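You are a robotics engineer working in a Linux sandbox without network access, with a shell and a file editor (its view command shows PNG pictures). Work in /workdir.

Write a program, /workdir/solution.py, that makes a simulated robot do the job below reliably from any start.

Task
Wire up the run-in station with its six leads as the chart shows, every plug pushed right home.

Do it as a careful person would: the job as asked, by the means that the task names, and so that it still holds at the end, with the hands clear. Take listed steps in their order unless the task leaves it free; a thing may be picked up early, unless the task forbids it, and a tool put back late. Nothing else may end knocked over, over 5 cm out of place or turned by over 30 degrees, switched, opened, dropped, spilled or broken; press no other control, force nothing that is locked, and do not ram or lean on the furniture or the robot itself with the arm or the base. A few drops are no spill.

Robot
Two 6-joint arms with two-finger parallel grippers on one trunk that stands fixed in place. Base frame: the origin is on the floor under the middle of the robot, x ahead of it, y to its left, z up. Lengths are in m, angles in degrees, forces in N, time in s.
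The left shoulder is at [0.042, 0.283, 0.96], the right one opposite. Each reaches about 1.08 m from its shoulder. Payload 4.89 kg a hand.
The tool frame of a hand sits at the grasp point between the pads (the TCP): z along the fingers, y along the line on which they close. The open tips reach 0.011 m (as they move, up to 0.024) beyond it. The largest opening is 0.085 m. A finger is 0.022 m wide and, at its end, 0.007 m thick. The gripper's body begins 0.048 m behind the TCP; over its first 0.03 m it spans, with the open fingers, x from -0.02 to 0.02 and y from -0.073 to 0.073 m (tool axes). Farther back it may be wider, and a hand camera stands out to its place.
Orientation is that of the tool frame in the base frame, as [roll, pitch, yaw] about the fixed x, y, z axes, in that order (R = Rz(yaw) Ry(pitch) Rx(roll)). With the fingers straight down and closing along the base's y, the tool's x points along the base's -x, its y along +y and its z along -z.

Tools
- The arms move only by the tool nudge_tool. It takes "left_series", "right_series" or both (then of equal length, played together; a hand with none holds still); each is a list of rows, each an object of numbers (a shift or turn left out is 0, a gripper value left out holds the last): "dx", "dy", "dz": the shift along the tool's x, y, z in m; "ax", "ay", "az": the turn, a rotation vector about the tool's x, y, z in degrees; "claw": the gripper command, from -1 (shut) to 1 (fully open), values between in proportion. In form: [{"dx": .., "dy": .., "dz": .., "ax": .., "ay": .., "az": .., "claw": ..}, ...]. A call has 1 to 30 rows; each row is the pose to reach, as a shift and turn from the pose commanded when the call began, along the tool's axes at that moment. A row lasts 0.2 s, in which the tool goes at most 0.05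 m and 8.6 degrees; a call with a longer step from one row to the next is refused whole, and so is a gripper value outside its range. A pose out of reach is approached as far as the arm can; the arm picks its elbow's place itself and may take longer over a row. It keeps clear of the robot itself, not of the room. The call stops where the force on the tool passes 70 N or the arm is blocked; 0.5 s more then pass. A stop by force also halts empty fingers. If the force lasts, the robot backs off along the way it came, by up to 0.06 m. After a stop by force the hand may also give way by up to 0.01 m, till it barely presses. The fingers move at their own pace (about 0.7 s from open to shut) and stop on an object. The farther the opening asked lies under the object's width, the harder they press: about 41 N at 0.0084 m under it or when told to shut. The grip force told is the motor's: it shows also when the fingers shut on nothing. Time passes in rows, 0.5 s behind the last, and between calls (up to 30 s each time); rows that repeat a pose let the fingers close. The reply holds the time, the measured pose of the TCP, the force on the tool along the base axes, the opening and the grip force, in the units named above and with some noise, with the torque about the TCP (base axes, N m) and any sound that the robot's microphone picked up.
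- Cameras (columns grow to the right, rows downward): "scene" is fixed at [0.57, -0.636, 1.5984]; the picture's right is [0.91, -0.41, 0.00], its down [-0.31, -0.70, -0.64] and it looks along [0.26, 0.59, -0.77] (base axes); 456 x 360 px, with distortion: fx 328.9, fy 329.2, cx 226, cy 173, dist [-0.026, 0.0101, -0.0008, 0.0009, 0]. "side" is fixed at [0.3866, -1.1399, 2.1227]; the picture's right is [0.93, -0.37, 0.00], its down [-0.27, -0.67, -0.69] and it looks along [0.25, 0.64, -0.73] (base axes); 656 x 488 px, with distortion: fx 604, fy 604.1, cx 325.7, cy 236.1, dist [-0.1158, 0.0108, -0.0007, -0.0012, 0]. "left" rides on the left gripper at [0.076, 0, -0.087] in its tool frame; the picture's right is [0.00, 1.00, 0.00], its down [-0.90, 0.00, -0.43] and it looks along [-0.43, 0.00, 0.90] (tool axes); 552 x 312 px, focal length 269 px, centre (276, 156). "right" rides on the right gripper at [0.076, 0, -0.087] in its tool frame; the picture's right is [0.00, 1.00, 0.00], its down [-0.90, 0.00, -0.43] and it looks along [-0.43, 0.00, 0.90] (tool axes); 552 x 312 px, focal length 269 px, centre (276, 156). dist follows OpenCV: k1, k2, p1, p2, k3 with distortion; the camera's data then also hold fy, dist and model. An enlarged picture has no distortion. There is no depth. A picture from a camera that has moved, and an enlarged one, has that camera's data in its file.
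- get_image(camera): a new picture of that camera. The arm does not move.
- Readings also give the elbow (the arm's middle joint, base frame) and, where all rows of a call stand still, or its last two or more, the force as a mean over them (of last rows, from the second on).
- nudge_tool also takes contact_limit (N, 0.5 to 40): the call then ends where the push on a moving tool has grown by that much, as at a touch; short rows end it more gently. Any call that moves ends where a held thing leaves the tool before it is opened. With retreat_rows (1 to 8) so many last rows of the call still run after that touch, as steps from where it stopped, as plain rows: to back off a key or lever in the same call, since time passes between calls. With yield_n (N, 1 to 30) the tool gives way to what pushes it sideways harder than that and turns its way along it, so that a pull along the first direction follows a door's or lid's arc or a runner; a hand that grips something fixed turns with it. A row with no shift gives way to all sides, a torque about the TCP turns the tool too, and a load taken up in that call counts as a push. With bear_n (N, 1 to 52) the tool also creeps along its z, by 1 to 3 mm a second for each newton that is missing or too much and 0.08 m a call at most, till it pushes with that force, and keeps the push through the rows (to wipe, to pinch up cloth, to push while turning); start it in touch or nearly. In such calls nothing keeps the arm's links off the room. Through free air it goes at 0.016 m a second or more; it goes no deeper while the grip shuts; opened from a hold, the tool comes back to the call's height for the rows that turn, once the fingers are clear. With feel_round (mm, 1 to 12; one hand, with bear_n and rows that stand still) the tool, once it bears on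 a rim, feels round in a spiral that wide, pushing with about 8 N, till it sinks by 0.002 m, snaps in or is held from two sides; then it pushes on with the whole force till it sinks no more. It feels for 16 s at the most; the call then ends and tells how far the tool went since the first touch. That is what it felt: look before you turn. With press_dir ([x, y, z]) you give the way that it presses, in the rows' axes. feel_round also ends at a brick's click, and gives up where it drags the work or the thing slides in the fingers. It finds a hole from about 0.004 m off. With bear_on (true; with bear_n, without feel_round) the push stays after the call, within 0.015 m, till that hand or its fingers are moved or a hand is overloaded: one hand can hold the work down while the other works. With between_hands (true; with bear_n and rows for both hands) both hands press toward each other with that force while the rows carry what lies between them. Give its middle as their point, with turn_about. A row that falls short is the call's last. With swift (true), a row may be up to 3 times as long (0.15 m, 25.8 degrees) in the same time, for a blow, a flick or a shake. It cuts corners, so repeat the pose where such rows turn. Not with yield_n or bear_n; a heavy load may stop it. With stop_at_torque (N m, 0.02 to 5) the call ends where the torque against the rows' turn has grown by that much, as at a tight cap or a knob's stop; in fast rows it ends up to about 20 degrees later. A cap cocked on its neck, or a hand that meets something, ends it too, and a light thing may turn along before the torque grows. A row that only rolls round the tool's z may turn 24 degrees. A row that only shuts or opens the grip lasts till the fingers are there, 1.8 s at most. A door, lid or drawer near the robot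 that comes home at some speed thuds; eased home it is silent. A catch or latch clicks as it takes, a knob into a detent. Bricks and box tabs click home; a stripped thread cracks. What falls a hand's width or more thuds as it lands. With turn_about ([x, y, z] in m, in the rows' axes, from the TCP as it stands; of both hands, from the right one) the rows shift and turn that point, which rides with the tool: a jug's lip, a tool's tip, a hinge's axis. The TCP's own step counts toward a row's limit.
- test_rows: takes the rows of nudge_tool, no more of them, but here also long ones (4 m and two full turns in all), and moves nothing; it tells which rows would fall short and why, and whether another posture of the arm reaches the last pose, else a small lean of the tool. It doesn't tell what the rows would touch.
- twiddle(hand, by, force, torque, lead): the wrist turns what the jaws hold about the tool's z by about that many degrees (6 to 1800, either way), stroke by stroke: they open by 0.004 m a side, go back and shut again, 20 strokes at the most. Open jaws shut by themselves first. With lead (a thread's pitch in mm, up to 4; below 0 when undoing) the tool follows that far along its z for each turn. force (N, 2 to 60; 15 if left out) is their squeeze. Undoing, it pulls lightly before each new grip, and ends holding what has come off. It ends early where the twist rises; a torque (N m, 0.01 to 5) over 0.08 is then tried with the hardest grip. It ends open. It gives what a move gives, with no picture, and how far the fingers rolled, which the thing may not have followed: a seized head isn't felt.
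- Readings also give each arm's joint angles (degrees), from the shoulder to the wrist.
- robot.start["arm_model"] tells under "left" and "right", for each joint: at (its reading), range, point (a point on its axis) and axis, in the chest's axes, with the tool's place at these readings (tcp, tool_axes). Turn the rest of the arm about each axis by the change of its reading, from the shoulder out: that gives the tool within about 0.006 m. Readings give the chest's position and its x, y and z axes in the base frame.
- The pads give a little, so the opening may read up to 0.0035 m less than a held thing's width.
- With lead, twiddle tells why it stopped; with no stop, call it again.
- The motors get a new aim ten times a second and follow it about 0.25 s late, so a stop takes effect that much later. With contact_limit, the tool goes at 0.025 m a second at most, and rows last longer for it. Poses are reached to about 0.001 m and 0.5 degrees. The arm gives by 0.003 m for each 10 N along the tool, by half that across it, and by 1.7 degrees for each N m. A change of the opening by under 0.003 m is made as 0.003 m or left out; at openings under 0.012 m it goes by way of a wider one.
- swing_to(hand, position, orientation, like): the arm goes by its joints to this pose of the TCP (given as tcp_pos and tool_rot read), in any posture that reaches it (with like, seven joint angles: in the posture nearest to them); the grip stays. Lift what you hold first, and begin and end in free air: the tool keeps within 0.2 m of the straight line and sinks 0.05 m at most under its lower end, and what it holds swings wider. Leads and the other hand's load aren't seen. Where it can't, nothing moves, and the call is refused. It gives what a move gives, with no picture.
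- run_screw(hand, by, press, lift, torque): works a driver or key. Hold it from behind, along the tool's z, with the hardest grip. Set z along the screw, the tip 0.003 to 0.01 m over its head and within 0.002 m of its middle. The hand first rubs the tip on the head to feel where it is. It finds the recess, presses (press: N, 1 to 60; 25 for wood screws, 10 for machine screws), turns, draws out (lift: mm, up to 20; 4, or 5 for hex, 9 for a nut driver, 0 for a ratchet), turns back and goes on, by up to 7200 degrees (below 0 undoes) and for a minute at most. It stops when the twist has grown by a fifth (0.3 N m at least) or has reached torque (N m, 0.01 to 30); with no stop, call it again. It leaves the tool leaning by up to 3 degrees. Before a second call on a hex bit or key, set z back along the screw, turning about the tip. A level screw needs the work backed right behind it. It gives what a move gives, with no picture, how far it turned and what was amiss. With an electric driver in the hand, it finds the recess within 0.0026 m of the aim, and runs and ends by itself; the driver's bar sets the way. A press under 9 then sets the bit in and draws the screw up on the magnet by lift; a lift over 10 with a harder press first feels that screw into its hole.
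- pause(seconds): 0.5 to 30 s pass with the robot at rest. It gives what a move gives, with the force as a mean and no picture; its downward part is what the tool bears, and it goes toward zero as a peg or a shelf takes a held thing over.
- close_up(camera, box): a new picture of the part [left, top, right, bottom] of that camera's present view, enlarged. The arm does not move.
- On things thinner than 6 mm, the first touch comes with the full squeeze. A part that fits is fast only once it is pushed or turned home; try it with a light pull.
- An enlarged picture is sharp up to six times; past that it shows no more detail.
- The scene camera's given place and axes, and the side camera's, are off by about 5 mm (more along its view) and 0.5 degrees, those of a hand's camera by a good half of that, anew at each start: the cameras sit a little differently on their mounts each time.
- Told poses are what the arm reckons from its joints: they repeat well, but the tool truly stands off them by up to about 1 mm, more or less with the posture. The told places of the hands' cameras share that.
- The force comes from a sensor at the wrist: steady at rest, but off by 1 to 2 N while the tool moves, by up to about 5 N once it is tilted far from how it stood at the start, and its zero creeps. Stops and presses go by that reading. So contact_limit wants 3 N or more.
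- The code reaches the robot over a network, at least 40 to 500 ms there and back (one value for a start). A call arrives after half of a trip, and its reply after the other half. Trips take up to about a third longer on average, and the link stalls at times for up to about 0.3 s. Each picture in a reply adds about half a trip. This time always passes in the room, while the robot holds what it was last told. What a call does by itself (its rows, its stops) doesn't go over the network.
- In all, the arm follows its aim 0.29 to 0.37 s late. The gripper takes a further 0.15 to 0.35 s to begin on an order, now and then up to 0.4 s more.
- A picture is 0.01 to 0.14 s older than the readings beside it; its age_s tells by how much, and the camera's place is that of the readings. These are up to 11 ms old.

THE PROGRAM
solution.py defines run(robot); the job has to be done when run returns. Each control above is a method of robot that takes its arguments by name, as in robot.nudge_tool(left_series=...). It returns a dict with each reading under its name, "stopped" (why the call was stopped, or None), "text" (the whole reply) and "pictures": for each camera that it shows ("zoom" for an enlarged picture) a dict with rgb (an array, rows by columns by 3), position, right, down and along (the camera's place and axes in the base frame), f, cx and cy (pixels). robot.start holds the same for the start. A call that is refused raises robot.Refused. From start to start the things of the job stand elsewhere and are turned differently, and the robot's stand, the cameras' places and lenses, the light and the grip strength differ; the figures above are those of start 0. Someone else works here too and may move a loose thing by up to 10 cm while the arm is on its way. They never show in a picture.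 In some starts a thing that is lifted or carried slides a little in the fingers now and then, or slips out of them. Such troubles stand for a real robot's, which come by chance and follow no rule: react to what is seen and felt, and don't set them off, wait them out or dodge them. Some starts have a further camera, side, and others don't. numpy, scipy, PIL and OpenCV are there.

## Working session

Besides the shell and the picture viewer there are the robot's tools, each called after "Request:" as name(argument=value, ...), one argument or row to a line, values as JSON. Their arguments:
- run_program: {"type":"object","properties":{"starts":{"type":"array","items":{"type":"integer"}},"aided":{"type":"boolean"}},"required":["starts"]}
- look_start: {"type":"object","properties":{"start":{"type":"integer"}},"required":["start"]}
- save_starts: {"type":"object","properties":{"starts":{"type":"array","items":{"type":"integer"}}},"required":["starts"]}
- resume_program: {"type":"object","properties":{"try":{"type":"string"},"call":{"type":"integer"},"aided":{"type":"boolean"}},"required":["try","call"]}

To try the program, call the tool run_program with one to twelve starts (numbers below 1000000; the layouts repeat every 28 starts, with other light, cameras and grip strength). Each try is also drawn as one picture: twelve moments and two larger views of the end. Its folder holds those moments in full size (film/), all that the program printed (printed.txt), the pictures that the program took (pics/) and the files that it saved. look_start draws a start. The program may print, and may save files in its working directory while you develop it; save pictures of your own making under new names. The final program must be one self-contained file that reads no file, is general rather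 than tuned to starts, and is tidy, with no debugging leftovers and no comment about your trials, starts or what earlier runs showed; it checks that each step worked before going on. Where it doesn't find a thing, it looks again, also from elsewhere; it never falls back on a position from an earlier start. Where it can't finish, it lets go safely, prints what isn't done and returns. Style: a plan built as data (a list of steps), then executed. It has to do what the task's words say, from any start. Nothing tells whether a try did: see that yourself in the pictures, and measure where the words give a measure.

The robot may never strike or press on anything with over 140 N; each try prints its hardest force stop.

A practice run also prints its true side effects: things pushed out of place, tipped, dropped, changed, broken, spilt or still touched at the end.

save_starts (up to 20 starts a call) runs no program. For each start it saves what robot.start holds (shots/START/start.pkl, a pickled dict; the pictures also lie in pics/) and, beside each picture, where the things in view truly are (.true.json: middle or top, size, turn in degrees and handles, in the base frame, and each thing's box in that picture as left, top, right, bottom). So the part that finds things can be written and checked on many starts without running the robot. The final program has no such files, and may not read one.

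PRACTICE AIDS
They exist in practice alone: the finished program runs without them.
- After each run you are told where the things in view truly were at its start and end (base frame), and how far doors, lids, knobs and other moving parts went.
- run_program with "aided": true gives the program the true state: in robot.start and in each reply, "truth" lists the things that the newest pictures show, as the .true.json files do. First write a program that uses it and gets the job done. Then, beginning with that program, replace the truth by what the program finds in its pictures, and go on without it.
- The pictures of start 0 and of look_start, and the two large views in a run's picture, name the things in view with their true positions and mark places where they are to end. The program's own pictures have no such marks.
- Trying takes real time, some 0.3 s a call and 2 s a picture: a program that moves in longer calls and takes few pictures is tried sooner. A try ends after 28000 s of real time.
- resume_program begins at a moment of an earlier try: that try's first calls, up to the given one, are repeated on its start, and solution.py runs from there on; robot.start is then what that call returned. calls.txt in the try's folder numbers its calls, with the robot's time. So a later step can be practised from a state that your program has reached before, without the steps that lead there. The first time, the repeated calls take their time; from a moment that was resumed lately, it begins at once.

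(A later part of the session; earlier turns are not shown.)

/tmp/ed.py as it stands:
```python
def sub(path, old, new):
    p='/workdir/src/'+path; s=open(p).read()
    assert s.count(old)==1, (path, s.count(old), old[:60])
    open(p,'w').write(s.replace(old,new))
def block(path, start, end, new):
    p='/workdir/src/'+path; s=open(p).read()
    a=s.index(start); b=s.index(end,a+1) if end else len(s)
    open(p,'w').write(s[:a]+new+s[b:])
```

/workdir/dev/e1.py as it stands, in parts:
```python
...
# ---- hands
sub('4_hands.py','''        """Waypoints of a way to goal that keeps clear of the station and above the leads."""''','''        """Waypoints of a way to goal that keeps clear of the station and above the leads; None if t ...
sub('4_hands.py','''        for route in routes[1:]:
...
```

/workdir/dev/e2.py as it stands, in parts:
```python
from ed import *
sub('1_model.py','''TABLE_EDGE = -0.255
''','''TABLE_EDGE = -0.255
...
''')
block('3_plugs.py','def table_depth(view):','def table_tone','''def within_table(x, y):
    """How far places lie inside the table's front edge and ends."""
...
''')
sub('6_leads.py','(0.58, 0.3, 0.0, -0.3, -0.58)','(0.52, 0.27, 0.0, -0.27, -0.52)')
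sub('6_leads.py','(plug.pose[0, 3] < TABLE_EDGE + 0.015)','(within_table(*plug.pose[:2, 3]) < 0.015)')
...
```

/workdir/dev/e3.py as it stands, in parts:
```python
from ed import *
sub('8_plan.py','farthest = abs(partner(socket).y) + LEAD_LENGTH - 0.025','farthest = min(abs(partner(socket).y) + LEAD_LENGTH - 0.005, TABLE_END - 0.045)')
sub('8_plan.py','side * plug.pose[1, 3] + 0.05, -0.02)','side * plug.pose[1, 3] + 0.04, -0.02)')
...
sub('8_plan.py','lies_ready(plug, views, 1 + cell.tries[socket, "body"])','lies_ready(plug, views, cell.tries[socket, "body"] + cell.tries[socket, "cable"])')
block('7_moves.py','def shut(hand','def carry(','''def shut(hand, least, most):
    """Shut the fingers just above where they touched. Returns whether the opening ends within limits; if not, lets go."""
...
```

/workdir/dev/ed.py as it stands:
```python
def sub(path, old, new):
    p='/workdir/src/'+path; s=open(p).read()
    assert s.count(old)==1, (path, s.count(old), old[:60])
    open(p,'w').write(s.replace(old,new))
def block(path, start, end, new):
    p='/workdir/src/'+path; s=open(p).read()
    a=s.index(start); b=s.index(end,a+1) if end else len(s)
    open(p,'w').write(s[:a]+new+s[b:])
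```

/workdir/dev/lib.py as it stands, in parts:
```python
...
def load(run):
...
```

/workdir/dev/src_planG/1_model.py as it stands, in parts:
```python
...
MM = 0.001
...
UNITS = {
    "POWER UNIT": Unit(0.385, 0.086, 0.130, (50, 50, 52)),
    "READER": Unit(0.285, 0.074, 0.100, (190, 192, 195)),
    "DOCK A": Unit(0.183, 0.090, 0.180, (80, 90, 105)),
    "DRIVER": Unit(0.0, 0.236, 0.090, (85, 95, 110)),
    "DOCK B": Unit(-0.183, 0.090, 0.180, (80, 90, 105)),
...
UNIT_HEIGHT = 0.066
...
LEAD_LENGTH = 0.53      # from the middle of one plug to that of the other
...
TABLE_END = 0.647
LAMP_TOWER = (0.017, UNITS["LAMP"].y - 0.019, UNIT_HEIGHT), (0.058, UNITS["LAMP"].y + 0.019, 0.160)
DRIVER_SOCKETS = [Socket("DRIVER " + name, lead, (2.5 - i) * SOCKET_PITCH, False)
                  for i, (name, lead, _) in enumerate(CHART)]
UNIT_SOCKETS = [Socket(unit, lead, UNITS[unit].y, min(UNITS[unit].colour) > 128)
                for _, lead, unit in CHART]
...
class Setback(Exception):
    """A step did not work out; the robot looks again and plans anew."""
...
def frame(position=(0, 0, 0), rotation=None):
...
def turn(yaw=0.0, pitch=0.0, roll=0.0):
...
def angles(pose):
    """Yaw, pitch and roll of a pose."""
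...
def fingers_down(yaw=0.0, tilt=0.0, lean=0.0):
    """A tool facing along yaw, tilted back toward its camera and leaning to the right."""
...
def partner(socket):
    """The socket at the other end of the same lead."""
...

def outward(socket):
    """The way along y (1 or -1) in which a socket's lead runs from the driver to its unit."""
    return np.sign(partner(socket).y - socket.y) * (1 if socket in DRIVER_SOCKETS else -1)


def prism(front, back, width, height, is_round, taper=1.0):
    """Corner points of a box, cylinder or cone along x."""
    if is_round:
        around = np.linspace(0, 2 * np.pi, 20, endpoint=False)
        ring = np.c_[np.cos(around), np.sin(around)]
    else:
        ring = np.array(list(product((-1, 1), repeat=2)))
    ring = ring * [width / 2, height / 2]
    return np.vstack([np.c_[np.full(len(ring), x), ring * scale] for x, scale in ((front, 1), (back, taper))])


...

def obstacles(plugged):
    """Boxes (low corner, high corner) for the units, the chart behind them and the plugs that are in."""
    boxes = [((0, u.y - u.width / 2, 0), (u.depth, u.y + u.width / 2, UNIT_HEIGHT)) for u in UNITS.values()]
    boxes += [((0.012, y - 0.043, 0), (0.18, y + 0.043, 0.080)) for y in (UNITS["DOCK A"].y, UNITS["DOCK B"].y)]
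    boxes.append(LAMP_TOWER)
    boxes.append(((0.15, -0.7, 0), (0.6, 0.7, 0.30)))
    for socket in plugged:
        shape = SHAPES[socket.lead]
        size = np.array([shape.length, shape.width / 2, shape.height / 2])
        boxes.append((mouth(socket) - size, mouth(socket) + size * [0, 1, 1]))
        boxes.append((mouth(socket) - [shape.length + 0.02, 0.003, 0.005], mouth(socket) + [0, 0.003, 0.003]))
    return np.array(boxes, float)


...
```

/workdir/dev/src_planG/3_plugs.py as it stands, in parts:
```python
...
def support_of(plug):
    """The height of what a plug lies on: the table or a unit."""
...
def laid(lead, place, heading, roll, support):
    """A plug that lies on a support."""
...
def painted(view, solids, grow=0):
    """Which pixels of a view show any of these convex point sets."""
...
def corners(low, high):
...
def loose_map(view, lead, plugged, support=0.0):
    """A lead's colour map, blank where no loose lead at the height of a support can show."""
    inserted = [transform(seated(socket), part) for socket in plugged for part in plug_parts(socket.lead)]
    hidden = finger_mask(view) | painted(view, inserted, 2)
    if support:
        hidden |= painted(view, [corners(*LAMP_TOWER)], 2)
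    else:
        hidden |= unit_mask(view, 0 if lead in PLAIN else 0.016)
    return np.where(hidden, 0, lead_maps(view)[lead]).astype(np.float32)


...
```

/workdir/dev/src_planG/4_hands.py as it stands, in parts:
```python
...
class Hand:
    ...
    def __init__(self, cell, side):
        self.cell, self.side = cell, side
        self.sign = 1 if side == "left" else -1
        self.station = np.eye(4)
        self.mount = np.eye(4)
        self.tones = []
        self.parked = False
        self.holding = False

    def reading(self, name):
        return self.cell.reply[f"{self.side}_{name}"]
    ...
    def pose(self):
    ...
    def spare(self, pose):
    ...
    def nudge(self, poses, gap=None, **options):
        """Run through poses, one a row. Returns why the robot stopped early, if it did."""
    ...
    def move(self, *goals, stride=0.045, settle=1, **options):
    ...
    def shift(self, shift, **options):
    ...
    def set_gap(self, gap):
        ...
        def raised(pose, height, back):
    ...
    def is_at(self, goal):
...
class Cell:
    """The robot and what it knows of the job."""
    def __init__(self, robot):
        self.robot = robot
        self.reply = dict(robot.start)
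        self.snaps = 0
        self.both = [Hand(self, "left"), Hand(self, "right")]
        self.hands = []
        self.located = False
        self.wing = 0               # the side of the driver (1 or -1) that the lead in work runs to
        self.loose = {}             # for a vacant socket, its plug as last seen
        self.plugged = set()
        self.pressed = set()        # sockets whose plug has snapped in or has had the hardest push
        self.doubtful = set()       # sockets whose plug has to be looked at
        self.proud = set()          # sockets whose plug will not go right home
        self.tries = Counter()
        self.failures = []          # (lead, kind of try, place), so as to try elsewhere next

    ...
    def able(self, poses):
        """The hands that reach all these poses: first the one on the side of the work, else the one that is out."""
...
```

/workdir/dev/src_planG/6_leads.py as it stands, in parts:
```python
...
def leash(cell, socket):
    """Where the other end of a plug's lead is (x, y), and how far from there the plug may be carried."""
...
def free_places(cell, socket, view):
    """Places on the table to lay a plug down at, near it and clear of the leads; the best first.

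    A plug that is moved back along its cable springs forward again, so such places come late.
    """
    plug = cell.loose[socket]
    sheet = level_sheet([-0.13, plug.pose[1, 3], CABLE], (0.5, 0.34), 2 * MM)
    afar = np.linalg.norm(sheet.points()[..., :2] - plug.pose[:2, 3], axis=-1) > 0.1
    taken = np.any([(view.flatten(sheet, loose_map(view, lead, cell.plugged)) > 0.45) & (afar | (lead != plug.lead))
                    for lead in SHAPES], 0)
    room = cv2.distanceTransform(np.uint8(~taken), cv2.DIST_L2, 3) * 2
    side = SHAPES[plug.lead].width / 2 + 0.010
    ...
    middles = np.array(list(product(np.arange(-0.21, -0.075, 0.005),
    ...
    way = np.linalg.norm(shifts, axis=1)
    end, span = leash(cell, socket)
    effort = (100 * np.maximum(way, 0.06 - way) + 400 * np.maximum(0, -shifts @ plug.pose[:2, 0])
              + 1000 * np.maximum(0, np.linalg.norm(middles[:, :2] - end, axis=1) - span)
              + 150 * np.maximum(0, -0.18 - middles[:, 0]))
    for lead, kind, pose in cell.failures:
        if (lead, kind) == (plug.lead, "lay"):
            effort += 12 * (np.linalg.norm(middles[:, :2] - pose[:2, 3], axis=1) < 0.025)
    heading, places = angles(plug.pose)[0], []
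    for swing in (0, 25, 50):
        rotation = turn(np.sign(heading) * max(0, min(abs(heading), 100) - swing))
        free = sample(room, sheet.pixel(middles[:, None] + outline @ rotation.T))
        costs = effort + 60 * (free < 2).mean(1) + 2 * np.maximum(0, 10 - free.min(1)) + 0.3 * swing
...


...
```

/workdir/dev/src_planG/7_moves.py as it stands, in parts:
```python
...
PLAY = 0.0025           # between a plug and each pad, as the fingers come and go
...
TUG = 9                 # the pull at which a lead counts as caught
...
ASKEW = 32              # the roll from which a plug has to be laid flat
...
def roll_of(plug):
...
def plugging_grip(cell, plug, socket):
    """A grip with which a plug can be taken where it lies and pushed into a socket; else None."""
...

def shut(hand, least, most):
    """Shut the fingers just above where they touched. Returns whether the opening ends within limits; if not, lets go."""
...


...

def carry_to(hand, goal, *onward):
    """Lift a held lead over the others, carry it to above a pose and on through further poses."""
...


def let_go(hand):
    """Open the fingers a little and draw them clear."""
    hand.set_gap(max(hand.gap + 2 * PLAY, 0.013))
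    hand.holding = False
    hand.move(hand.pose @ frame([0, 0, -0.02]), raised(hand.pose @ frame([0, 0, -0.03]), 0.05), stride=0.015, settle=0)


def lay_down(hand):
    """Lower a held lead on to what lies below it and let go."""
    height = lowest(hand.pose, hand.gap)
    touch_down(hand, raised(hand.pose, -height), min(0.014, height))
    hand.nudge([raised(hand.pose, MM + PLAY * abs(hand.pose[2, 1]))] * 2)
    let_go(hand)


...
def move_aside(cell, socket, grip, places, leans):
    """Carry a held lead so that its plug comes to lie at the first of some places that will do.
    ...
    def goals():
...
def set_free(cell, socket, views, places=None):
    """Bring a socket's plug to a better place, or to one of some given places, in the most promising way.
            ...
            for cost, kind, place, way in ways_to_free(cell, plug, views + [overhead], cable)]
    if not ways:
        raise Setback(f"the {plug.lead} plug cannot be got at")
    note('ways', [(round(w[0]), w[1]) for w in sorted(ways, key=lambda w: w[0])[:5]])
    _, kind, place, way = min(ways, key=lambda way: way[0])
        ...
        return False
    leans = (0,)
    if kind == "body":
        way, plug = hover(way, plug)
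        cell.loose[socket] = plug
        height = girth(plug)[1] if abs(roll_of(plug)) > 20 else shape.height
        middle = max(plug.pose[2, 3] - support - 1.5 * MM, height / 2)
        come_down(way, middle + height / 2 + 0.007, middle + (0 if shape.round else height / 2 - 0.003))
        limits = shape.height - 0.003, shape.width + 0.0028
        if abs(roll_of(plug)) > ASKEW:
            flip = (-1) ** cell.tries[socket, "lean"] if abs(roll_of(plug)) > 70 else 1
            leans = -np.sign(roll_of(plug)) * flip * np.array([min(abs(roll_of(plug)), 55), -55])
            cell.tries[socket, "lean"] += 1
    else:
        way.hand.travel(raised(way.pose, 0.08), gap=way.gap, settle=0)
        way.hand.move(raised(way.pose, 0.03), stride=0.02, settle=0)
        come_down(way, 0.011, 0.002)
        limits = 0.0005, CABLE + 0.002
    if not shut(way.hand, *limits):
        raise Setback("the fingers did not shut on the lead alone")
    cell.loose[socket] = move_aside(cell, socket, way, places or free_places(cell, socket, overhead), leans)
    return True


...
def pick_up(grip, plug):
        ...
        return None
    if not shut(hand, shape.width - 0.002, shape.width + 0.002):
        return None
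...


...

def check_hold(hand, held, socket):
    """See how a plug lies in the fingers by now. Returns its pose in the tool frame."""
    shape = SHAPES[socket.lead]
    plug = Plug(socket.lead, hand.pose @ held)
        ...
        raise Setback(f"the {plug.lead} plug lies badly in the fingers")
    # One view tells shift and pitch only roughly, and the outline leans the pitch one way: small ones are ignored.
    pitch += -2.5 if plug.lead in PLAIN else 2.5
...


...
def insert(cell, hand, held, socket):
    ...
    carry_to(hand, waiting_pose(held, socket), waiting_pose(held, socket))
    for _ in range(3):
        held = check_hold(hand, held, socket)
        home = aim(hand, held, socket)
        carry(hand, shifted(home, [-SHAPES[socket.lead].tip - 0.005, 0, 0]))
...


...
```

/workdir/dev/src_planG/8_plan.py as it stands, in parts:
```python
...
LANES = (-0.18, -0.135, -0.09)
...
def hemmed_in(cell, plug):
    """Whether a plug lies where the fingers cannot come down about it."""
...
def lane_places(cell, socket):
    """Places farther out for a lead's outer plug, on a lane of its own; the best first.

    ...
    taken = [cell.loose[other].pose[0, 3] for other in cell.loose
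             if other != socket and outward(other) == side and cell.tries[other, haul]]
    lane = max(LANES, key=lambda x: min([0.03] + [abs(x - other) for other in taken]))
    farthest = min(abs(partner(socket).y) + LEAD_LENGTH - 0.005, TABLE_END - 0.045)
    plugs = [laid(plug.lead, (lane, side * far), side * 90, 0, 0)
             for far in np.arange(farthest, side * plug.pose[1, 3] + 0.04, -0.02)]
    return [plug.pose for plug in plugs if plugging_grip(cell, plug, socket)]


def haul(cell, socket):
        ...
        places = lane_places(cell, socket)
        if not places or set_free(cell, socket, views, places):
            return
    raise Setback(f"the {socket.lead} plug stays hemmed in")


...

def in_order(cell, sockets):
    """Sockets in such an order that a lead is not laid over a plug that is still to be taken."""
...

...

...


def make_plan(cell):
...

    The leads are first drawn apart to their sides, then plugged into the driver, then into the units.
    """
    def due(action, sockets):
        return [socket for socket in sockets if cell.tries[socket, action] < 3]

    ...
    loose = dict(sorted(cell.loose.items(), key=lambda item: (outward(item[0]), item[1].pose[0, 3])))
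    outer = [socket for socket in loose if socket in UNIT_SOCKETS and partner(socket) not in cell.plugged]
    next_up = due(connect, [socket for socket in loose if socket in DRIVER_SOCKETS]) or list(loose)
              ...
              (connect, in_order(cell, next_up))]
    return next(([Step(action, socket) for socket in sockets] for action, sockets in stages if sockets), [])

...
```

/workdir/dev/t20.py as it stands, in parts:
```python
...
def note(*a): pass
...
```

View /workdir/view/m.png

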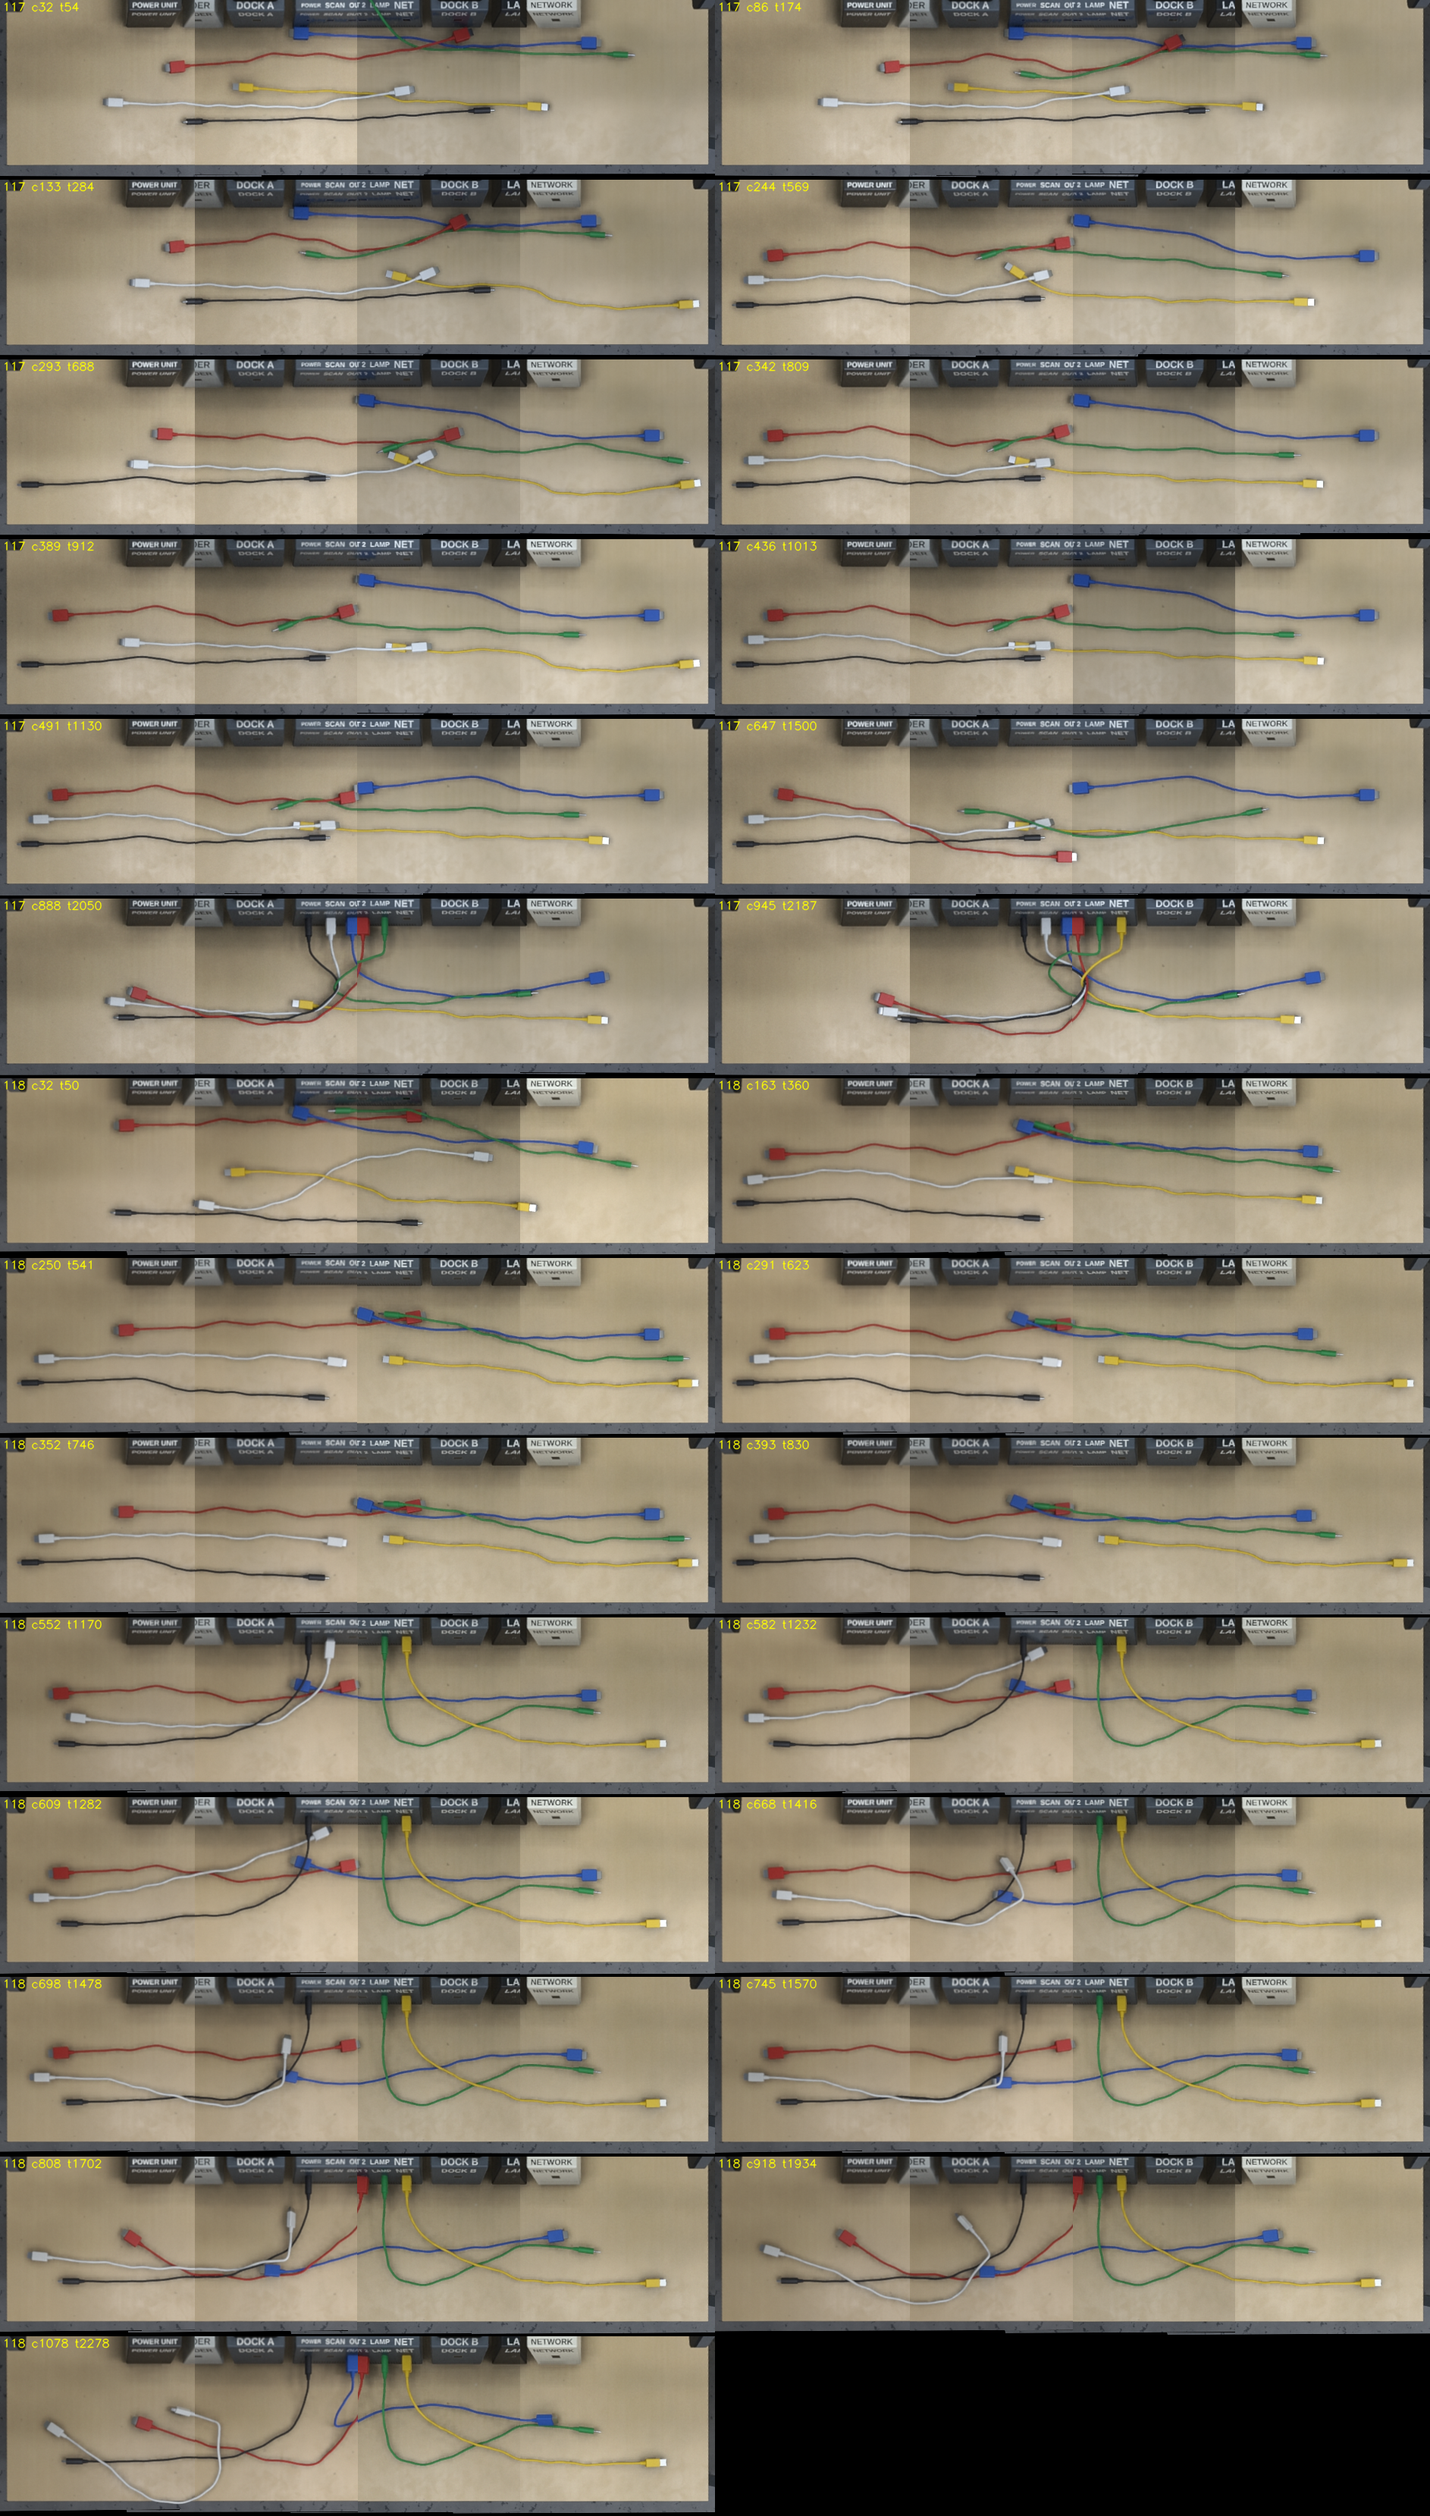

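```bash
cd /workdir; grep -h "examined" runs/02[01]*/notes.txt runs/019*/notes.txt | awk '{l=$0; gsub(/[\[\]]/," ",l); split(l,w," "); if (w[7]>55) print $0}' | head -40; echo; grep -n "survey black" runs/021_start125/notes.txt | head; echo; grep -n "no room" -B6 runs/021_start114/notes.txt | cut -c1-170 | head -40; cat dev/t15.py
```

```text
204 v60 examined black [  45.8 -256.2   72.1] [-1.  -2.2  0. ] True 0.29
298 v92 examined black [  43.7 -255.8   75. ] [-0.5 -2.7  0. ] True 0.24
374 v121 examined black [  47.3 -303.4   71. ] [-1.2  0.9 -0. ] True 0.25
476 v156 examined black [  47.6 -256.3   67.7] [ 0.4 -3.5 -0. ] True 0.13
510 v171 examined black [  43.5 -255.9   66. ] [ 2.5 -0.3  0. ] True 0.12
546 v187 examined black [  47.3 -303.4   71.4] [-2.3 -6.7  0.1] True 0.21
600 v206 examined black [  41.4 -256.1   66.4] [ 1.6 -0.2  0. ] True 0.12
681 v238 examined black [  44.5 -303.8   70.8] [-0.6  1.2 -0. ] True 0.24
63 v29 examined green [ 53.1 -17.7  72.8] [34.2  1.   0. ] True 0.13
191 v56 examined black [  40.7 -255.8   76. ] [-0.2 -1.1  0. ] True 0.18
227 v72 examined black [  43.  -303.1   68.8] [ 2.3 -2.3 -0. ] True 0.15
261 v87 examined black [  35.7 -255.5   76.8] [ 0.4 -2.9 -0. ] True 0.15
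58 v27 examined white [ 45.8 -88.3  74.4] [-46.5   0.  -32.2] True 0.17
86 v35 examined green [  46.8 -278.8   63.8] [23.3 10.3 -0.6] True 0.39
345 v98 examined green [  46.4 -280.6   65.2] [30.9 10.4  0.1] True 0.37
58 v27 examined green [  52.7 -280.2   69.1] [-175.4   -5.3    0.1] True 0.28
90 v41 examined green [ -18.  -406.1   71.9] [-90.4  -4.8   0. ] True 0.16
123 v55 examined green [  51.8 -279.6   69.6] [-177.8   -6.4    0.3] True 0.27
292 v101 examined green [  49.5 -283.3   69.9] [77.  -1.7  0.1] True 0.29
480 v151 examined green [  50.8 -279.4   67.2] [-170.3   -6.     0.3] True 0.3
510 v164 examined green [  51.  -280.4   67.2] [33.7  8.1  0.3] True 0.31
260 v75 examined green [  44.2 -279.3   65.9] [-163.    -9.3    0.4] True 0.32
290 v88 examined green [  47.8 -279.4   64.5] [25.3 12.9 -0.5] True 0.38
73 v29 examined green [ 54.4 -18.3  71.4] [33.1  0.3  0. ] True 0.11
629 v169 examined green [  47.2 -279.5   64.9] [21.  13.4 -1.1] True 0.38
102 v37 examined white [ 45.7 -88.3  74.3] [-47.5  -2.9 -28.9] True 0.16

1:39 v19 survey black [[-175, 291, 6, 105], [-15, -209, 6, -60]]
48:187 v54 survey black [[-180, 604, 6, 90], [39, -307, 72, 0]]
57:220 v69 survey black [[-181, 605, 6, 90], [17, -307, 72, -180]]
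66:256 v85 survey black [[-181, 603, 6, 90], [19, -307, 72, -180]]
75:290 v100 survey black [[-180, 604, 6, 90], [25, -307, 72, -180]]
95:358 v120 survey black [[-170, 460, 6, 90], [-91, -59, 6, -68]]
108:405 v136 survey black [[-180, 604, 6, 90], [-122, 80, 6, -82]]
121:452 v152 survey black [[-167, 463, 6, 98], [-114, -62, 6, -82]]
134:499 v168 survey black [[-180, 604, 6, 90], [-127, 83, 6, -82]]
145:543 v185 survey black [[-180, 604, 6, 90], [-126, 82, 6, -82]]

64-195 v51 STEP haul POWER UNIT 450.1
65-199 v53 examined black [-180.   543.8    5.8] [91.4 -1.7 -0. ] True 0.14
66-201 v54 ways [(8, 'body'), (8, 'body'), (13, 'body'), (13, 'body'), (18, 'body')]
67-204 v55 hover black [-1.6 -0.3  0.  -0.  -0.  -0.5] 0.1
68-206 v55 touch 0.6 5.8
69-208 v55 closed 11.9 30.8
70:208 v55 SETBACK there is no room for the black plug
--
77-218 v59 STEP haul POWER UNIT 496.3
78-222 v61 examined black [-180.3  543.8    6.3] [91.5 -1.1 -0. ] True 0.13
79-224 v62 ways [(19, 'body'), (24, 'body'), (24, 'body'), (27, 'cable'), (31, 'cable')]
80-227 v63 hover black [-0.2 -0.5  0.  -0.  -0.  -0.5] 0.1
81-229 v63 touch 0.8 5.8
82-231 v63 closed 11.9 31.0
83:231 v63 SETBACK there is no room for the black plug
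--
90-241 v67 STEP haul READER 539.8
91-245 v69 examined white [-135.5  522.6    5.7] [90.7 -0.1  1.4] True 0.1
92-247 v70 ways [(8, 'body'), (8, 'body'), (13, 'body'), (13, 'body'), (18, 'body')]
93-250 v71 hover white [ 0.3 -0.1 -0.  -0.   0.  -0.2] 0.12
94-252 v71 touch 0.6 6.0
95-254 v71 closed 15.9 31.4
96:254 v71 SETBACK there is no room for the white plug
--
103-264 v75 STEP haul READER 584.0
104-268 v77 examined white [-135.6  522.7    5.5] [90.3 -0.3  1.4] True 0.1
105-270 v78 ways [(19, 'body'), (24, 'body'), (24, 'body'), (28, 'cable'), (32, 'cable')]
106-273 v79 hover white [-0.4 -0.3 -0.  -0.   0.   0.1] 0.1
107-275 v79 touch 0.5 6.0
108-277 v79 closed 15.9 30.8
109:277 v79 SETBACK there is no room for the white plug
--
142-343 v99 STEP haul DOCK A 751.5
143-347 v101 examined red [-90.  489.6   6.7] [89.5  0.2 -5.7] True 0.13
144-349 v102 ways [(8, 'body'), (8, 'body'), (13, 'body'), (13, 'body'), (18, 'body')]
145-352 v103 hover red [-0.7 -0.4 -0.   0.1 -0.  -0.4] 0.16
146-354 v103 touch 0.6 8.0
147-356 v103 closed 20.8 31.0
148:356 v103 SETBACK there is no room for the red plug
from lib import *
import re,collections
def nums(s): return [float(x) for x in re.findall(r'-?\d+\.?\d*(?:e-?\d+)?',s)]
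R=collections.defaultdict(list)
for d in sorted(sum([glob.glob('/workdir/runs/%s*'%a) for a in sys.argv[1:]],[])):
    V=load(d); N=open(d+'/notes.txt').read().splitlines()
    for i,l in enumerate(N):
        w=l.split()
        if w[2]=='in' and N[i-1].split()[2] in ('closed','haul'):
            lead=w[4]; n=nums(l.split(lead)[1]); v=V[int(w[1][1:])-1]
            held=frame(np.array(n[7:10])*1e-3,turn(pitch=-n[10]-180)) 
            best=None
            for sg in (1,-1):
                h=frame(np.array(n[7:10])*1e-3,turn(pitch=sg*n[10]-180)); p=v.tool@h
                if best is None or abs(p[2,0])<abs(best[2,0]): best=p
            plug=Plug(lead,best); T=[t for t in v.truth if lead in t['name']]
            if not T: continue
            t=min(T,key=lambda t:np.linalg.norm(t['pose'][:3,3]-best[:3,3]))
            q,m=fit_plug([v],plug,(0.002,0.0005,0.0008,0.1 if SHAPES[lead].round else 5,8,0.7),'held')
            c=between(plug.pose,q.pose); R[lead].append((90-t['tilt'],round(c[4]),round(c[0]*1e3,1),round(m*100))); v.maps=None
for k,r in R.items():
    r=np.array(r); lv=r[np.abs(r[:,0])<3]
    print(k,len(lv),'level: pitch',np.percentile(lv[:,1],[0,10,50,90,100]),'x',np.percentile(lv[:,2],[0,50,100]),'others',[tuple(int(a) for a in x[[0,1,3]]) for x in r[np.abs(r[:,0])>=3]])
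```

```bash
cd /workdir; grep -h "in hand" runs/02[01]*/notes.txt | python -c "
import sys,re,numpy as np
R=[]
for l in sys.stdin:
    w=l.replace('[',' ').replace(']',' ').split(); lead=w[4]; v=list(map(float,w[5:12])); R.append((lead,*v))
for lead in 'black white blue red green yellow'.split():
    a=np.array([r[1:] for r in R if r[0]==lead]); print(lead,len(a),'misfit',np.percentile(a[:,6],[10,50,90,100]),'pitch',np.percentile(a[:,4],[0,10,50,90,100]).round(1))
    p=a[:,4]+(-2.5 if lead in('black','white') else 2.5)
    for r,q in zip(a,p):
        if not -8<q<3.5 or np.linalg.norm(r[:3])>4: print('    ',r)
"
```

```text
black 33 misfit [0.15  0.15  0.176 0.26 ] pitch [-2.3  2.8  3.2  3.9  5.2]
white 35 misfit [0.1   0.11  0.126 0.34 ] pitch [-2.4  1.3  2.5  3.3 19.1]
     [-0.1  -0.   -0.1   0.2  19.   -0.    0.12]
     [-1.1  -0.7  -0.4  -2.   19.1  -0.2   0.34]
blue 35 misfit [0.09 0.1  0.11 0.12] pitch [-3.1 -1.5 -0.8 -0.   1.3]
     [ 1.2  0.1  0.2  0.   1.3 -0.1  0.1]
red 34 misfit [0.11 0.11 0.12 0.13] pitch [-3.6 -2.3 -1.7 -1.3 -1. ]
green 35 misfit [0.09  0.1   0.126 0.14 ] pitch [-5.3 -2.9 -2.  -1.3 -1. ]
yellow 34 misfit [0.11 0.12 0.14 0.16] pitch [-6.9 -5.5 -4.4 -3.9 -1.9]
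```

```bash
cd /workdir/dev; cat > t21.py <<'E'
from lib import *
for run in sys.argv[1:]:
    V=load(run); S={}
    class R: start={}
    cell=Cell(R)
    for v in V:
        if 'calibrate' not in v.tag and 'locate' not in v.tag: S[v.side]=v.station
    print(run,{k:(s[:3,3]*1e3,angles(s)[0].round()) for k,s in S.items()})
    for h in cell.both:
        h.station=S.get(h.side,list(S.values())[0])
        for x in LANES:
            print(h.side,x,[[int(1e3*min(h.spare(frame([x,y,z],fingers_down(yaw))) for z in (.02,.1))) for yaw in (90,-90)] for y in (.57,.53,.49,-.49,-.53,-.57)])
E
python t21.py 021_start114 021_start115; grep -E "^(20[0-9]|21[0-2]) " ../runs/021_start114/moves.txt | cut -c1-150
```

```text
021_start114 {'right': (array([ 629. , -557.2,  740.1]), np.float64(-45.0))}
left -0.18 [[-38, -38], [-27, -27], [-17, -17], [-283, -283], [-309, -309], [-336, -336]]
left -0.135 [[-81, -81], [-70, -70], [-61, -61], [-317, -317], [-343, -343], [-369, -369]]
left -0.09 [[-124, -124], [-114, -114], [-105, -105], [-353, -353], [-377, -377], [-403, -403]]
right -0.18 [[-14, -14], [23, 23], [60, 60], [543, 543], [522, 522], [499, 499]]
right -0.135 [[-30, -30], [6, 6], [42, 42], [505, 505], [486, 486], [464, 464]]
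right -0.09 [[-48, -48], [-12, -12], [22, 22], [465, 465], [447, 447], [427, 427]]
021_start115 {'right': (array([ 838.5, -100.6,  739.8]), np.float64(-0.0)), 'left': (array([839.5, -99. , 740.6]), np.float64(-0.0))}
left -0.18 [[314, 314], [316, 316], [316, 316], [-256, -256], [-290, -290], [-325, -325]]
left -0.135 [[269, 269], [271, 271], [271, 271], [-279, -279], [-313, -313], [-348, -348]]
left -0.09 [[225, 225], [227, 227], [226, 226], [-304, -304], [-337, -337], [-371, -371]]
right -0.18 [[-154, -154], [-121, -121], [-89, -89], [294, 294], [282, 282], [268, 268]]
right -0.135 [[-180, -180], [-148, -148], [-116, -116], [251, 251], [239, 239], [226, 226]]
right -0.09 [[-207, -207], [-176, -176], [-145, -145], [207, 207], [197, 197], [184, 184]]
200 462.1 r travel<look [-152.   449.5  319.3] [0.3 0.2 0.1] F [-0.3  0.   0.2] g 85.3 0.1
202 465.9 r travel<hover [-179.9  540.6  102.9] [-88.7  -0.4  -0.1] F [ 0.3 -0.1  0.3] g 15.9 0.1
203 467.7 r hover<set_free [-179.9  540.7   53.7] [-88.6   0.3   0.2] F [-0.3 -0.1  0.6] g 15.9 0.1
205 469.6 r touch_down<come_down [-179.3  540.    43.5] [-88.6   0.1  -0.3] F [-0.3 -0.1  0.3] g 15.9 0.1
206 472.7 r touch_down<come_down [-180.   539.1   24.6] [-89.1   0.2   0.1] F [-0.1 -0.2  1.5] g 15.9 0.0 stopped in row 11 (right hand): the force on
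207 473.9 r shut<set_free [-179.7  539.    25.9] [-89.1   0.3   0.1] F [-0.  -0.1  0.5] g 15.9 0.1
208 476.0 r set_gap<shut [-179.7  539.2   25.9] [-89.1  -0.2   0.4] F [ 0.1 -0.2  0.4] g 11.9 30.8
209 478.0 r set_gap<let_go [-179.6  539.1   25.8] [-89.1  -0.2   0.4] F [ 0.1 -0.1  0.4] g 17.3 0.1
210 480.1 r let_go<recover [-179.8  539.   105.2] [-89.1  -0.2   0.3] F [-0.1  0.1 -0.2] g 17.5 0.0
211 485.8 r travel<look [-116.3 -450.4  327.2] [0.1 8.2 0.1] F [0.4 0.1 0.1] g 85.3 0.1
```

```bash
cd /workdir/dev; cat > /tmp/e.py <<'E'
from ed import *
# masks on the tops
sub('3_plugs.py','''    if support:
        hidden |= painted(view, [corners(*LAMP_TOWER)], 2)
''','''    if support:
        alike = [corners(*unit_box(UNITS[name])) for name in LIKE_COLOURED.get(lead, ())]
        hidden |= painted(view, [corners(*LAMP_TOWER)] + alike, 2)
''')
sub('3_plugs.py','''or the units

''','''or the units
LIKE_COLOURED = {"black": ("POWER UNIT", "LAMP"), "white": ("READER", "NETWORK")}

''')
sub('1_model.py','''def obstacles(plugged):
    """Boxes (low corner, high corner) for the units, the chart behind them and the plugs that are in."""
    boxes = [((0, u.y - u.width / 2, 0), (u.depth, u.y + u.width / 2, UNIT_HEIGHT)) for u in UNITS.values()]
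''','''def unit_box(unit):
    return (0, unit.y - unit.width / 2, 0), (unit.depth, unit.y + unit.width / 2, UNIT_HEIGHT)


def obstacles(plugged):
    """Boxes (low corner, high corner) for the units, the chart behind them and the plugs that are in."""
    boxes = [unit_box(unit) for unit in UNITS.values()]
''')
sub('1_model.py','''def prism(front''','''def pointing(socket):
    """The way along y (1 or -1) in which a socket's plug points when its lead lies stretched out."""
    return np.sign(socket.y - partner(socket).y)


def prism(front''')
sub('1_model.py','''    return np.sign(partner(socket).y - socket.y) * (1 if socket in DRIVER_SOCKETS else -1)
''','''    return pointing(socket) * (-1 if socket in DRIVER_SOCKETS else 1)
''')
s=open('/workdir/src/1_model.py').read()
a=s.index('def outward('); b=s.index('def pointing('); c=s.index('def prism(')
open('/workdir/src/1_model.py','w').write(s[:a]+s[b:c]+s[a:b]+s[c:])

# free places
sub('6_leads.py','''    effort = (100 * np.maximum(way, 0.06 - way) + 400 * np.maximum(0, -shifts @ plug.pose[:2, 0])
              + 1000 * np.maximum(0, np.linalg.norm(middles[:, :2] - end, axis=1) - span)
              + 150 * np.maximum(0, -0.18 - middles[:, 0]))
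''','''    stretch = np.linalg.norm(middles[:, :2] - end, axis=1)
    heading = pointing(socket) * np.clip((pointing(socket) * angles(plug.pose)[0] + 90) % 360 - 90, 0, 100)
    effort = (100 * np.maximum(way, 0.06 - way) + 400 * np.maximum(0, -shifts @ turn(heading)[:2, 0])
              + 1000 * np.maximum(0, stretch - span) + 150 * np.maximum(0, 0.3 - stretch) * (partner(socket) in known)
              + 150 * np.maximum(0, -0.18 - middles[:, 0]))
''')
sub('6_leads.py','''    end, span = leash(cell, socket)
''','''    end, span = leash(cell, socket)
    known = cell.plugged | set(cell.loose)
''')
sub('6_leads.py','''    heading, places = angles(plug.pose)[0], []
    for swing in (0, 25, 50):
        rotation = turn(np.sign(heading) * max(0, min(abs(heading), 100) - swing))
''','''    places = []
    for swing in (0, 25, 50):
        rotation = turn(np.sign(heading) * max(0, abs(heading) - swing))
''')
sub('6_leads.py','''    A plug that is moved back along its cable springs forward again, so such places come late.
''','''    A plug that is moved back along its cable springs forward again, and a lead whose ends lie close
    together loops and rolls its plugs over, so such places come late.
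''')

# carrying and letting go
sub('4_hands.py','''        self.holding = False

    def reading''','''        self.holding = None         # the lead between the fingers

    def reading''')
block('7_moves.py','def shut(','def carry_to(','''def shut(hand, lead, least, most):
    """Shut the fingers on a lead, just above where they touched.

    Returns whether the opening ends within limits; if not, the hand lets go again.
    """
    gap = hand.gap
    hand.nudge([raised(hand.pose, 0.7 * MM)] * 2)
    hand.set_gap(0)
    note('closed', round(hand.gap * 1e3, 1), hand.reading('gripper_force'))
    if least < hand.gap < most:
        hand.holding = lead
        return True
    hand.set_gap(gap)
    hand.shift([0, 0, 0.08], stride=0.015, settle=0)
    return False


def carry(hand, *goals):
    """Move a held lead through some poses, gently enough to notice if it catches or slips out.

    A lead that has caught is slackened, and is pulled a little harder the next time.
    """
    start, gap, tries = hand.pose, hand.gap, hand.cell.tries
    stopped = hand.move(*goals, stride=0.03, contact_limit=min(TUG + 4 * tries[hand.holding, "tug"], 2 * TUG))
    if hand.gap < 0.6 * gap:
        raise Setback(f"the {hand.holding} lead slipped out of the fingers")
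    if stopped or not hand.is_at(goals[-1]):
        tries[hand.holding, "tug"] += 1
        back = start[:3, 3] - hand.pose[:3, 3]
        hand.shift(back * [1, 1, 0] * 0.04 / max(np.linalg.norm(back), 0.04), stride=0.015, contact_limit=TUG)
        raise Setback(f"the {hand.holding} lead could not be carried all the way")


''')
sub('7_moves.py','''def let_go(hand):
    """Open the fingers a little and draw them clear."""
    hand.set_gap(max(hand.gap + 2 * PLAY, 0.013))
    hand.holding = False
''','''def let_go(hand, play=PLAY):
    """Open the fingers a little and draw them clear."""
    hand.set_gap(max(hand.gap + 2 * play, 0.013))
    hand.holding = None
''')
sub('7_moves.py','''    hand.nudge([raised(hand.pose, MM + PLAY * abs(hand.pose[2, 1]))] * 2)
    let_go(hand)
''','''    hand.nudge([raised(hand.pose, MM + play * abs(hand.pose[2, 1]))] * 2)
    let_go(hand, play)
''')
sub('7_moves.py','def lay_down(hand):','def lay_down(hand, play=PLAY):')
sub('7_moves.py','''            lay_down(hand)
        else:''','''            lay_down(hand, 4 * PLAY)
        else:''')
sub('7_moves.py','if not shut(way.hand, *limits):','if not shut(way.hand, plug.lead, *limits):')
sub('7_moves.py','if not shut(hand, shape.width - 0.002','if not shut(hand, plug.lead, shape.width - 0.002')
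sub('7_moves.py','''    if not ways:
        raise''','''    if not ways:
        cell.failures.append((plug.lead, "look", plug.pose))
        raise''')
sub('7_moves.py','''            flip = (-1) ** cell.tries[socket, "lean"] if abs(roll_of(plug)) > 70 else 1
            leans = -np.sign(roll_of(plug)) * flip * np.array([min(abs(roll_of(plug)), 55), -55])
            cell.tries[socket, "lean"] += 1
''','''            leans = (-1) ** (cell.tries[socket, "lean"] + (roll_of(plug) > 0)) * np.array([55, -55])
            cell.tries[socket, "lean"] += 1
''')
# in-hand fit
sub('7_moves.py','''def check_hold(hand, held, socket):
    """See how a plug lies in the fingers by now. Returns its pose in the tool frame."""
''','''def check_hold(hand, held, socket, poorest):
    """See how a plug lies in the fingers by now, unless the fit is too poor. Returns its pose in the tool frame."""
''')
sub('7_moves.py','''    # One view tells''','''    if misfit > poorest:
        return held
    # One view tells''')
sub('7_moves.py','''    for _ in range(3):
        held = check_hold(hand, held, socket)
''','''    for poorest in (0.25, 0.4, 0.4):
        held = check_hold(hand, held, socket, poorest)
''')

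# the plan
sub('8_plan.py','''    farthest = min(abs(partner(socket).y) + LEAD_LENGTH - 0.005, TABLE_END - 0.045)
    plugs = [laid(plug.lead, (lane, side * far), side * 90, 0, 0)
             for far in np.arange(farthest, side * plug.pose[1, 3] + 0.04, -0.02)]
    return [plug.pose for plug in plugs if plugging_grip(cell, plug, socket)]
''','''    if side * plug.pose[1, 0] < -0.3:
        return []
    farthest = min(abs(partner(socket).y) + LEAD_LENGTH - 0.005, TABLE_END - 0.072)
    places = [laid(plug.lead, (lane, side * far), side * 90, 0, 0).pose
              for far in np.arange(farthest, side * plug.pose[1, 3] + 0.04, -0.02)]
    return [place for place in places if cell.able([frame(place[:3, 3] + [0, 0, 0.1], fingers_down(side * 90))])]
''')
sub('8_plan.py','''        if not places or set_free(cell, socket, views, places):
            return
''','''        if not places or set_free(cell, socket, views, places):
            cell.hauled.add(socket)
            return
''')
sub('8_plan.py','and cell.tries[other, haul]]','and other in cell.hauled]')
sub('4_hands.py','''        self.plugged = set()
''','''        self.hauled = set()         # sockets by whose plug a lead has been drawn outward
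        self.plugged = set()
''')
block('8_plan.py','    outer = [socket for socket in loose','    return next(([Step','''    short = due(haul, [socket for socket in loose if socket in UNIT_SOCKETS and partner(socket) not in cell.plugged
                       and lane_places(cell, socket)])
    next_up = due(connect, [socket for socket in loose if socket in DRIVER_SOCKETS]) or list(loose)
    unhindered = [socket for socket in next_up if not any(would_cover(socket, partner(other)) for other in short)]
    stages = [(draw_out, due(draw_out, [socket for socket in loose if support_of(loose[socket]) > 0])),
              (haul, [socket for socket in short if socket not in cell.hauled]),
              (draw_out, due(draw_out, [socket for socket in next_up if hemmed_in(cell, loose[socket])])),
              (connect, in_order(cell, unhindered)),
              (haul, short)]
''')
sub('8_plan.py','''def in_order(''','''def would_cover(socket, other):
    """Whether the lead from one of the driver's sockets runs out past another one of its side, or is that one's."""
    return outward(socket) == outward(other) and outward(socket) * (other.y - socket.y) >= 0


def in_order(''')
sub('8_plan.py','''    The leads are first drawn apart to their sides, then plugged into the driver, then into the units.
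''','''    The leads are first drawn apart to their sides, then plugged into the driver, then into the units.
    A lead that was dragged back by another is drawn out again once that one is plugged in.
''')
E
python /tmp/e.py && cd .. && ./build.sh && cd dev && python t20.py 021_start114 && python t20.py 021_start118
```

```text
survey black [[-119, 321, 6, 82], [-166, -204, 6, -97]]
survey white [[-75, 467, 4, 75], [-197, -53, 4, -105]]
survey blue [[-18, 134, 6, 82], [-23, -395, 6, -90]]
survey red [[-49, 325, 6, 82], [-93, -205, 6, -90]]
survey green [[-11, 43, 5, 82]]
survey yellow [[-43, 243, 6, 75], [-172, -274, 6, -105]]
2.085204601287842
haul NETWORK [-172. -274.] 14 [-180. -575.]
haul DOCK B [ -23. -395.] 6 [-180. -544.]
haul POWER UNIT [-119.  321.] 9 [-180.  535.]
haul READER [-75. 467.] 2 [-180.  535.]
haul DOCK A [-49. 325.] 9 [-180.  544.]
['DRIVER NET', 'DRIVER POWER', 'DRIVER LAMP', 'DRIVER SCAN', 'DRIVER OUT 2', 'DRIVER OUT 1']
survey black [[-198, 420, 6, 90], [-216, -96, 6, -90]]
survey white [[-184, 278, 4, 82], [-94, -228, 4, -97]]
survey blue [[-13, 105, 6, 75], [-78, -420, 5, -97]]
survey red [[-38, 420, 6, 90], [-23, -105, 10, -97]]
survey green [[-10, 28, 5, 90], [-107, -489, 5, -97]]
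survey yellow [[-123, 219, 6, 90], [-186, -306, 6, -97]]
2.108720302581787
haul NETWORK [-186. -306.] 12 [-180. -575.]
haul LAMP [-107. -489.] 3 [-180. -575.]
haul DOCK B [ -78. -420.] 5 [-180. -544.]
haul POWER UNIT [-198.  420.] 6 [-180.  575.]
haul READER [-184.  278.] 13 [-180.  575.]
haul DOCK A [-38. 420.] 5 [-180.  544.]
['DRIVER POWER', 'DRIVER OUT 2', 'DRIVER NET', 'DRIVER LAMP', 'DRIVER OUT 1', 'DRIVER SCAN']
```

```bash
cd /workdir/dev; cat > /tmp/e.py <<'E'
from ed import *
block('7_moves.py','''        if abs(roll_of(plug)) > ASKEW:
            leans =''','''    else:
        way.hand.travel''','')
sub('7_moves.py','''    leans = (0,)
    if kind == "body":''','''    if kind == "body":''')
sub('7_moves.py','''    cell.loose[socket] = move_aside(''','''    leans = (0,)
    if kind == "body" and not shape.round and way.hand.gap < (shape.width + shape.height) / 2:
        # The plug is on its edge: it is tipped back, and if it springs up again, the other way round.
        leans = (-1) ** (cell.tries[socket, "lean"] + (roll_of(plug) > 0)) * np.array([55, -55])
        cell.tries[socket, "lean"] += 1
    cell.loose[socket] = move_aside(''')
E
python /tmp/e.py; cd ..; ./build.sh; grep -h -B1 "move aside" runs/02[01]*/notes.txt | grep closed -A1 | grep -v '^--' | paste - - | awk '{print $8, int($4+0.5), ($NF ~ /55/ ? "lean":"")}' | sort | uniq -c | head -40
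```

```text
      1 move 10 
     45 move 11 
      1 move 11 lean
     27 move 12 
     36 move 15 
     41 move 16 
      1 move 17 
      2 move 2 
     85 move 21 
      2 move 22 
     13 move 3 
      2 move 9 
      9 move 9 lean
```

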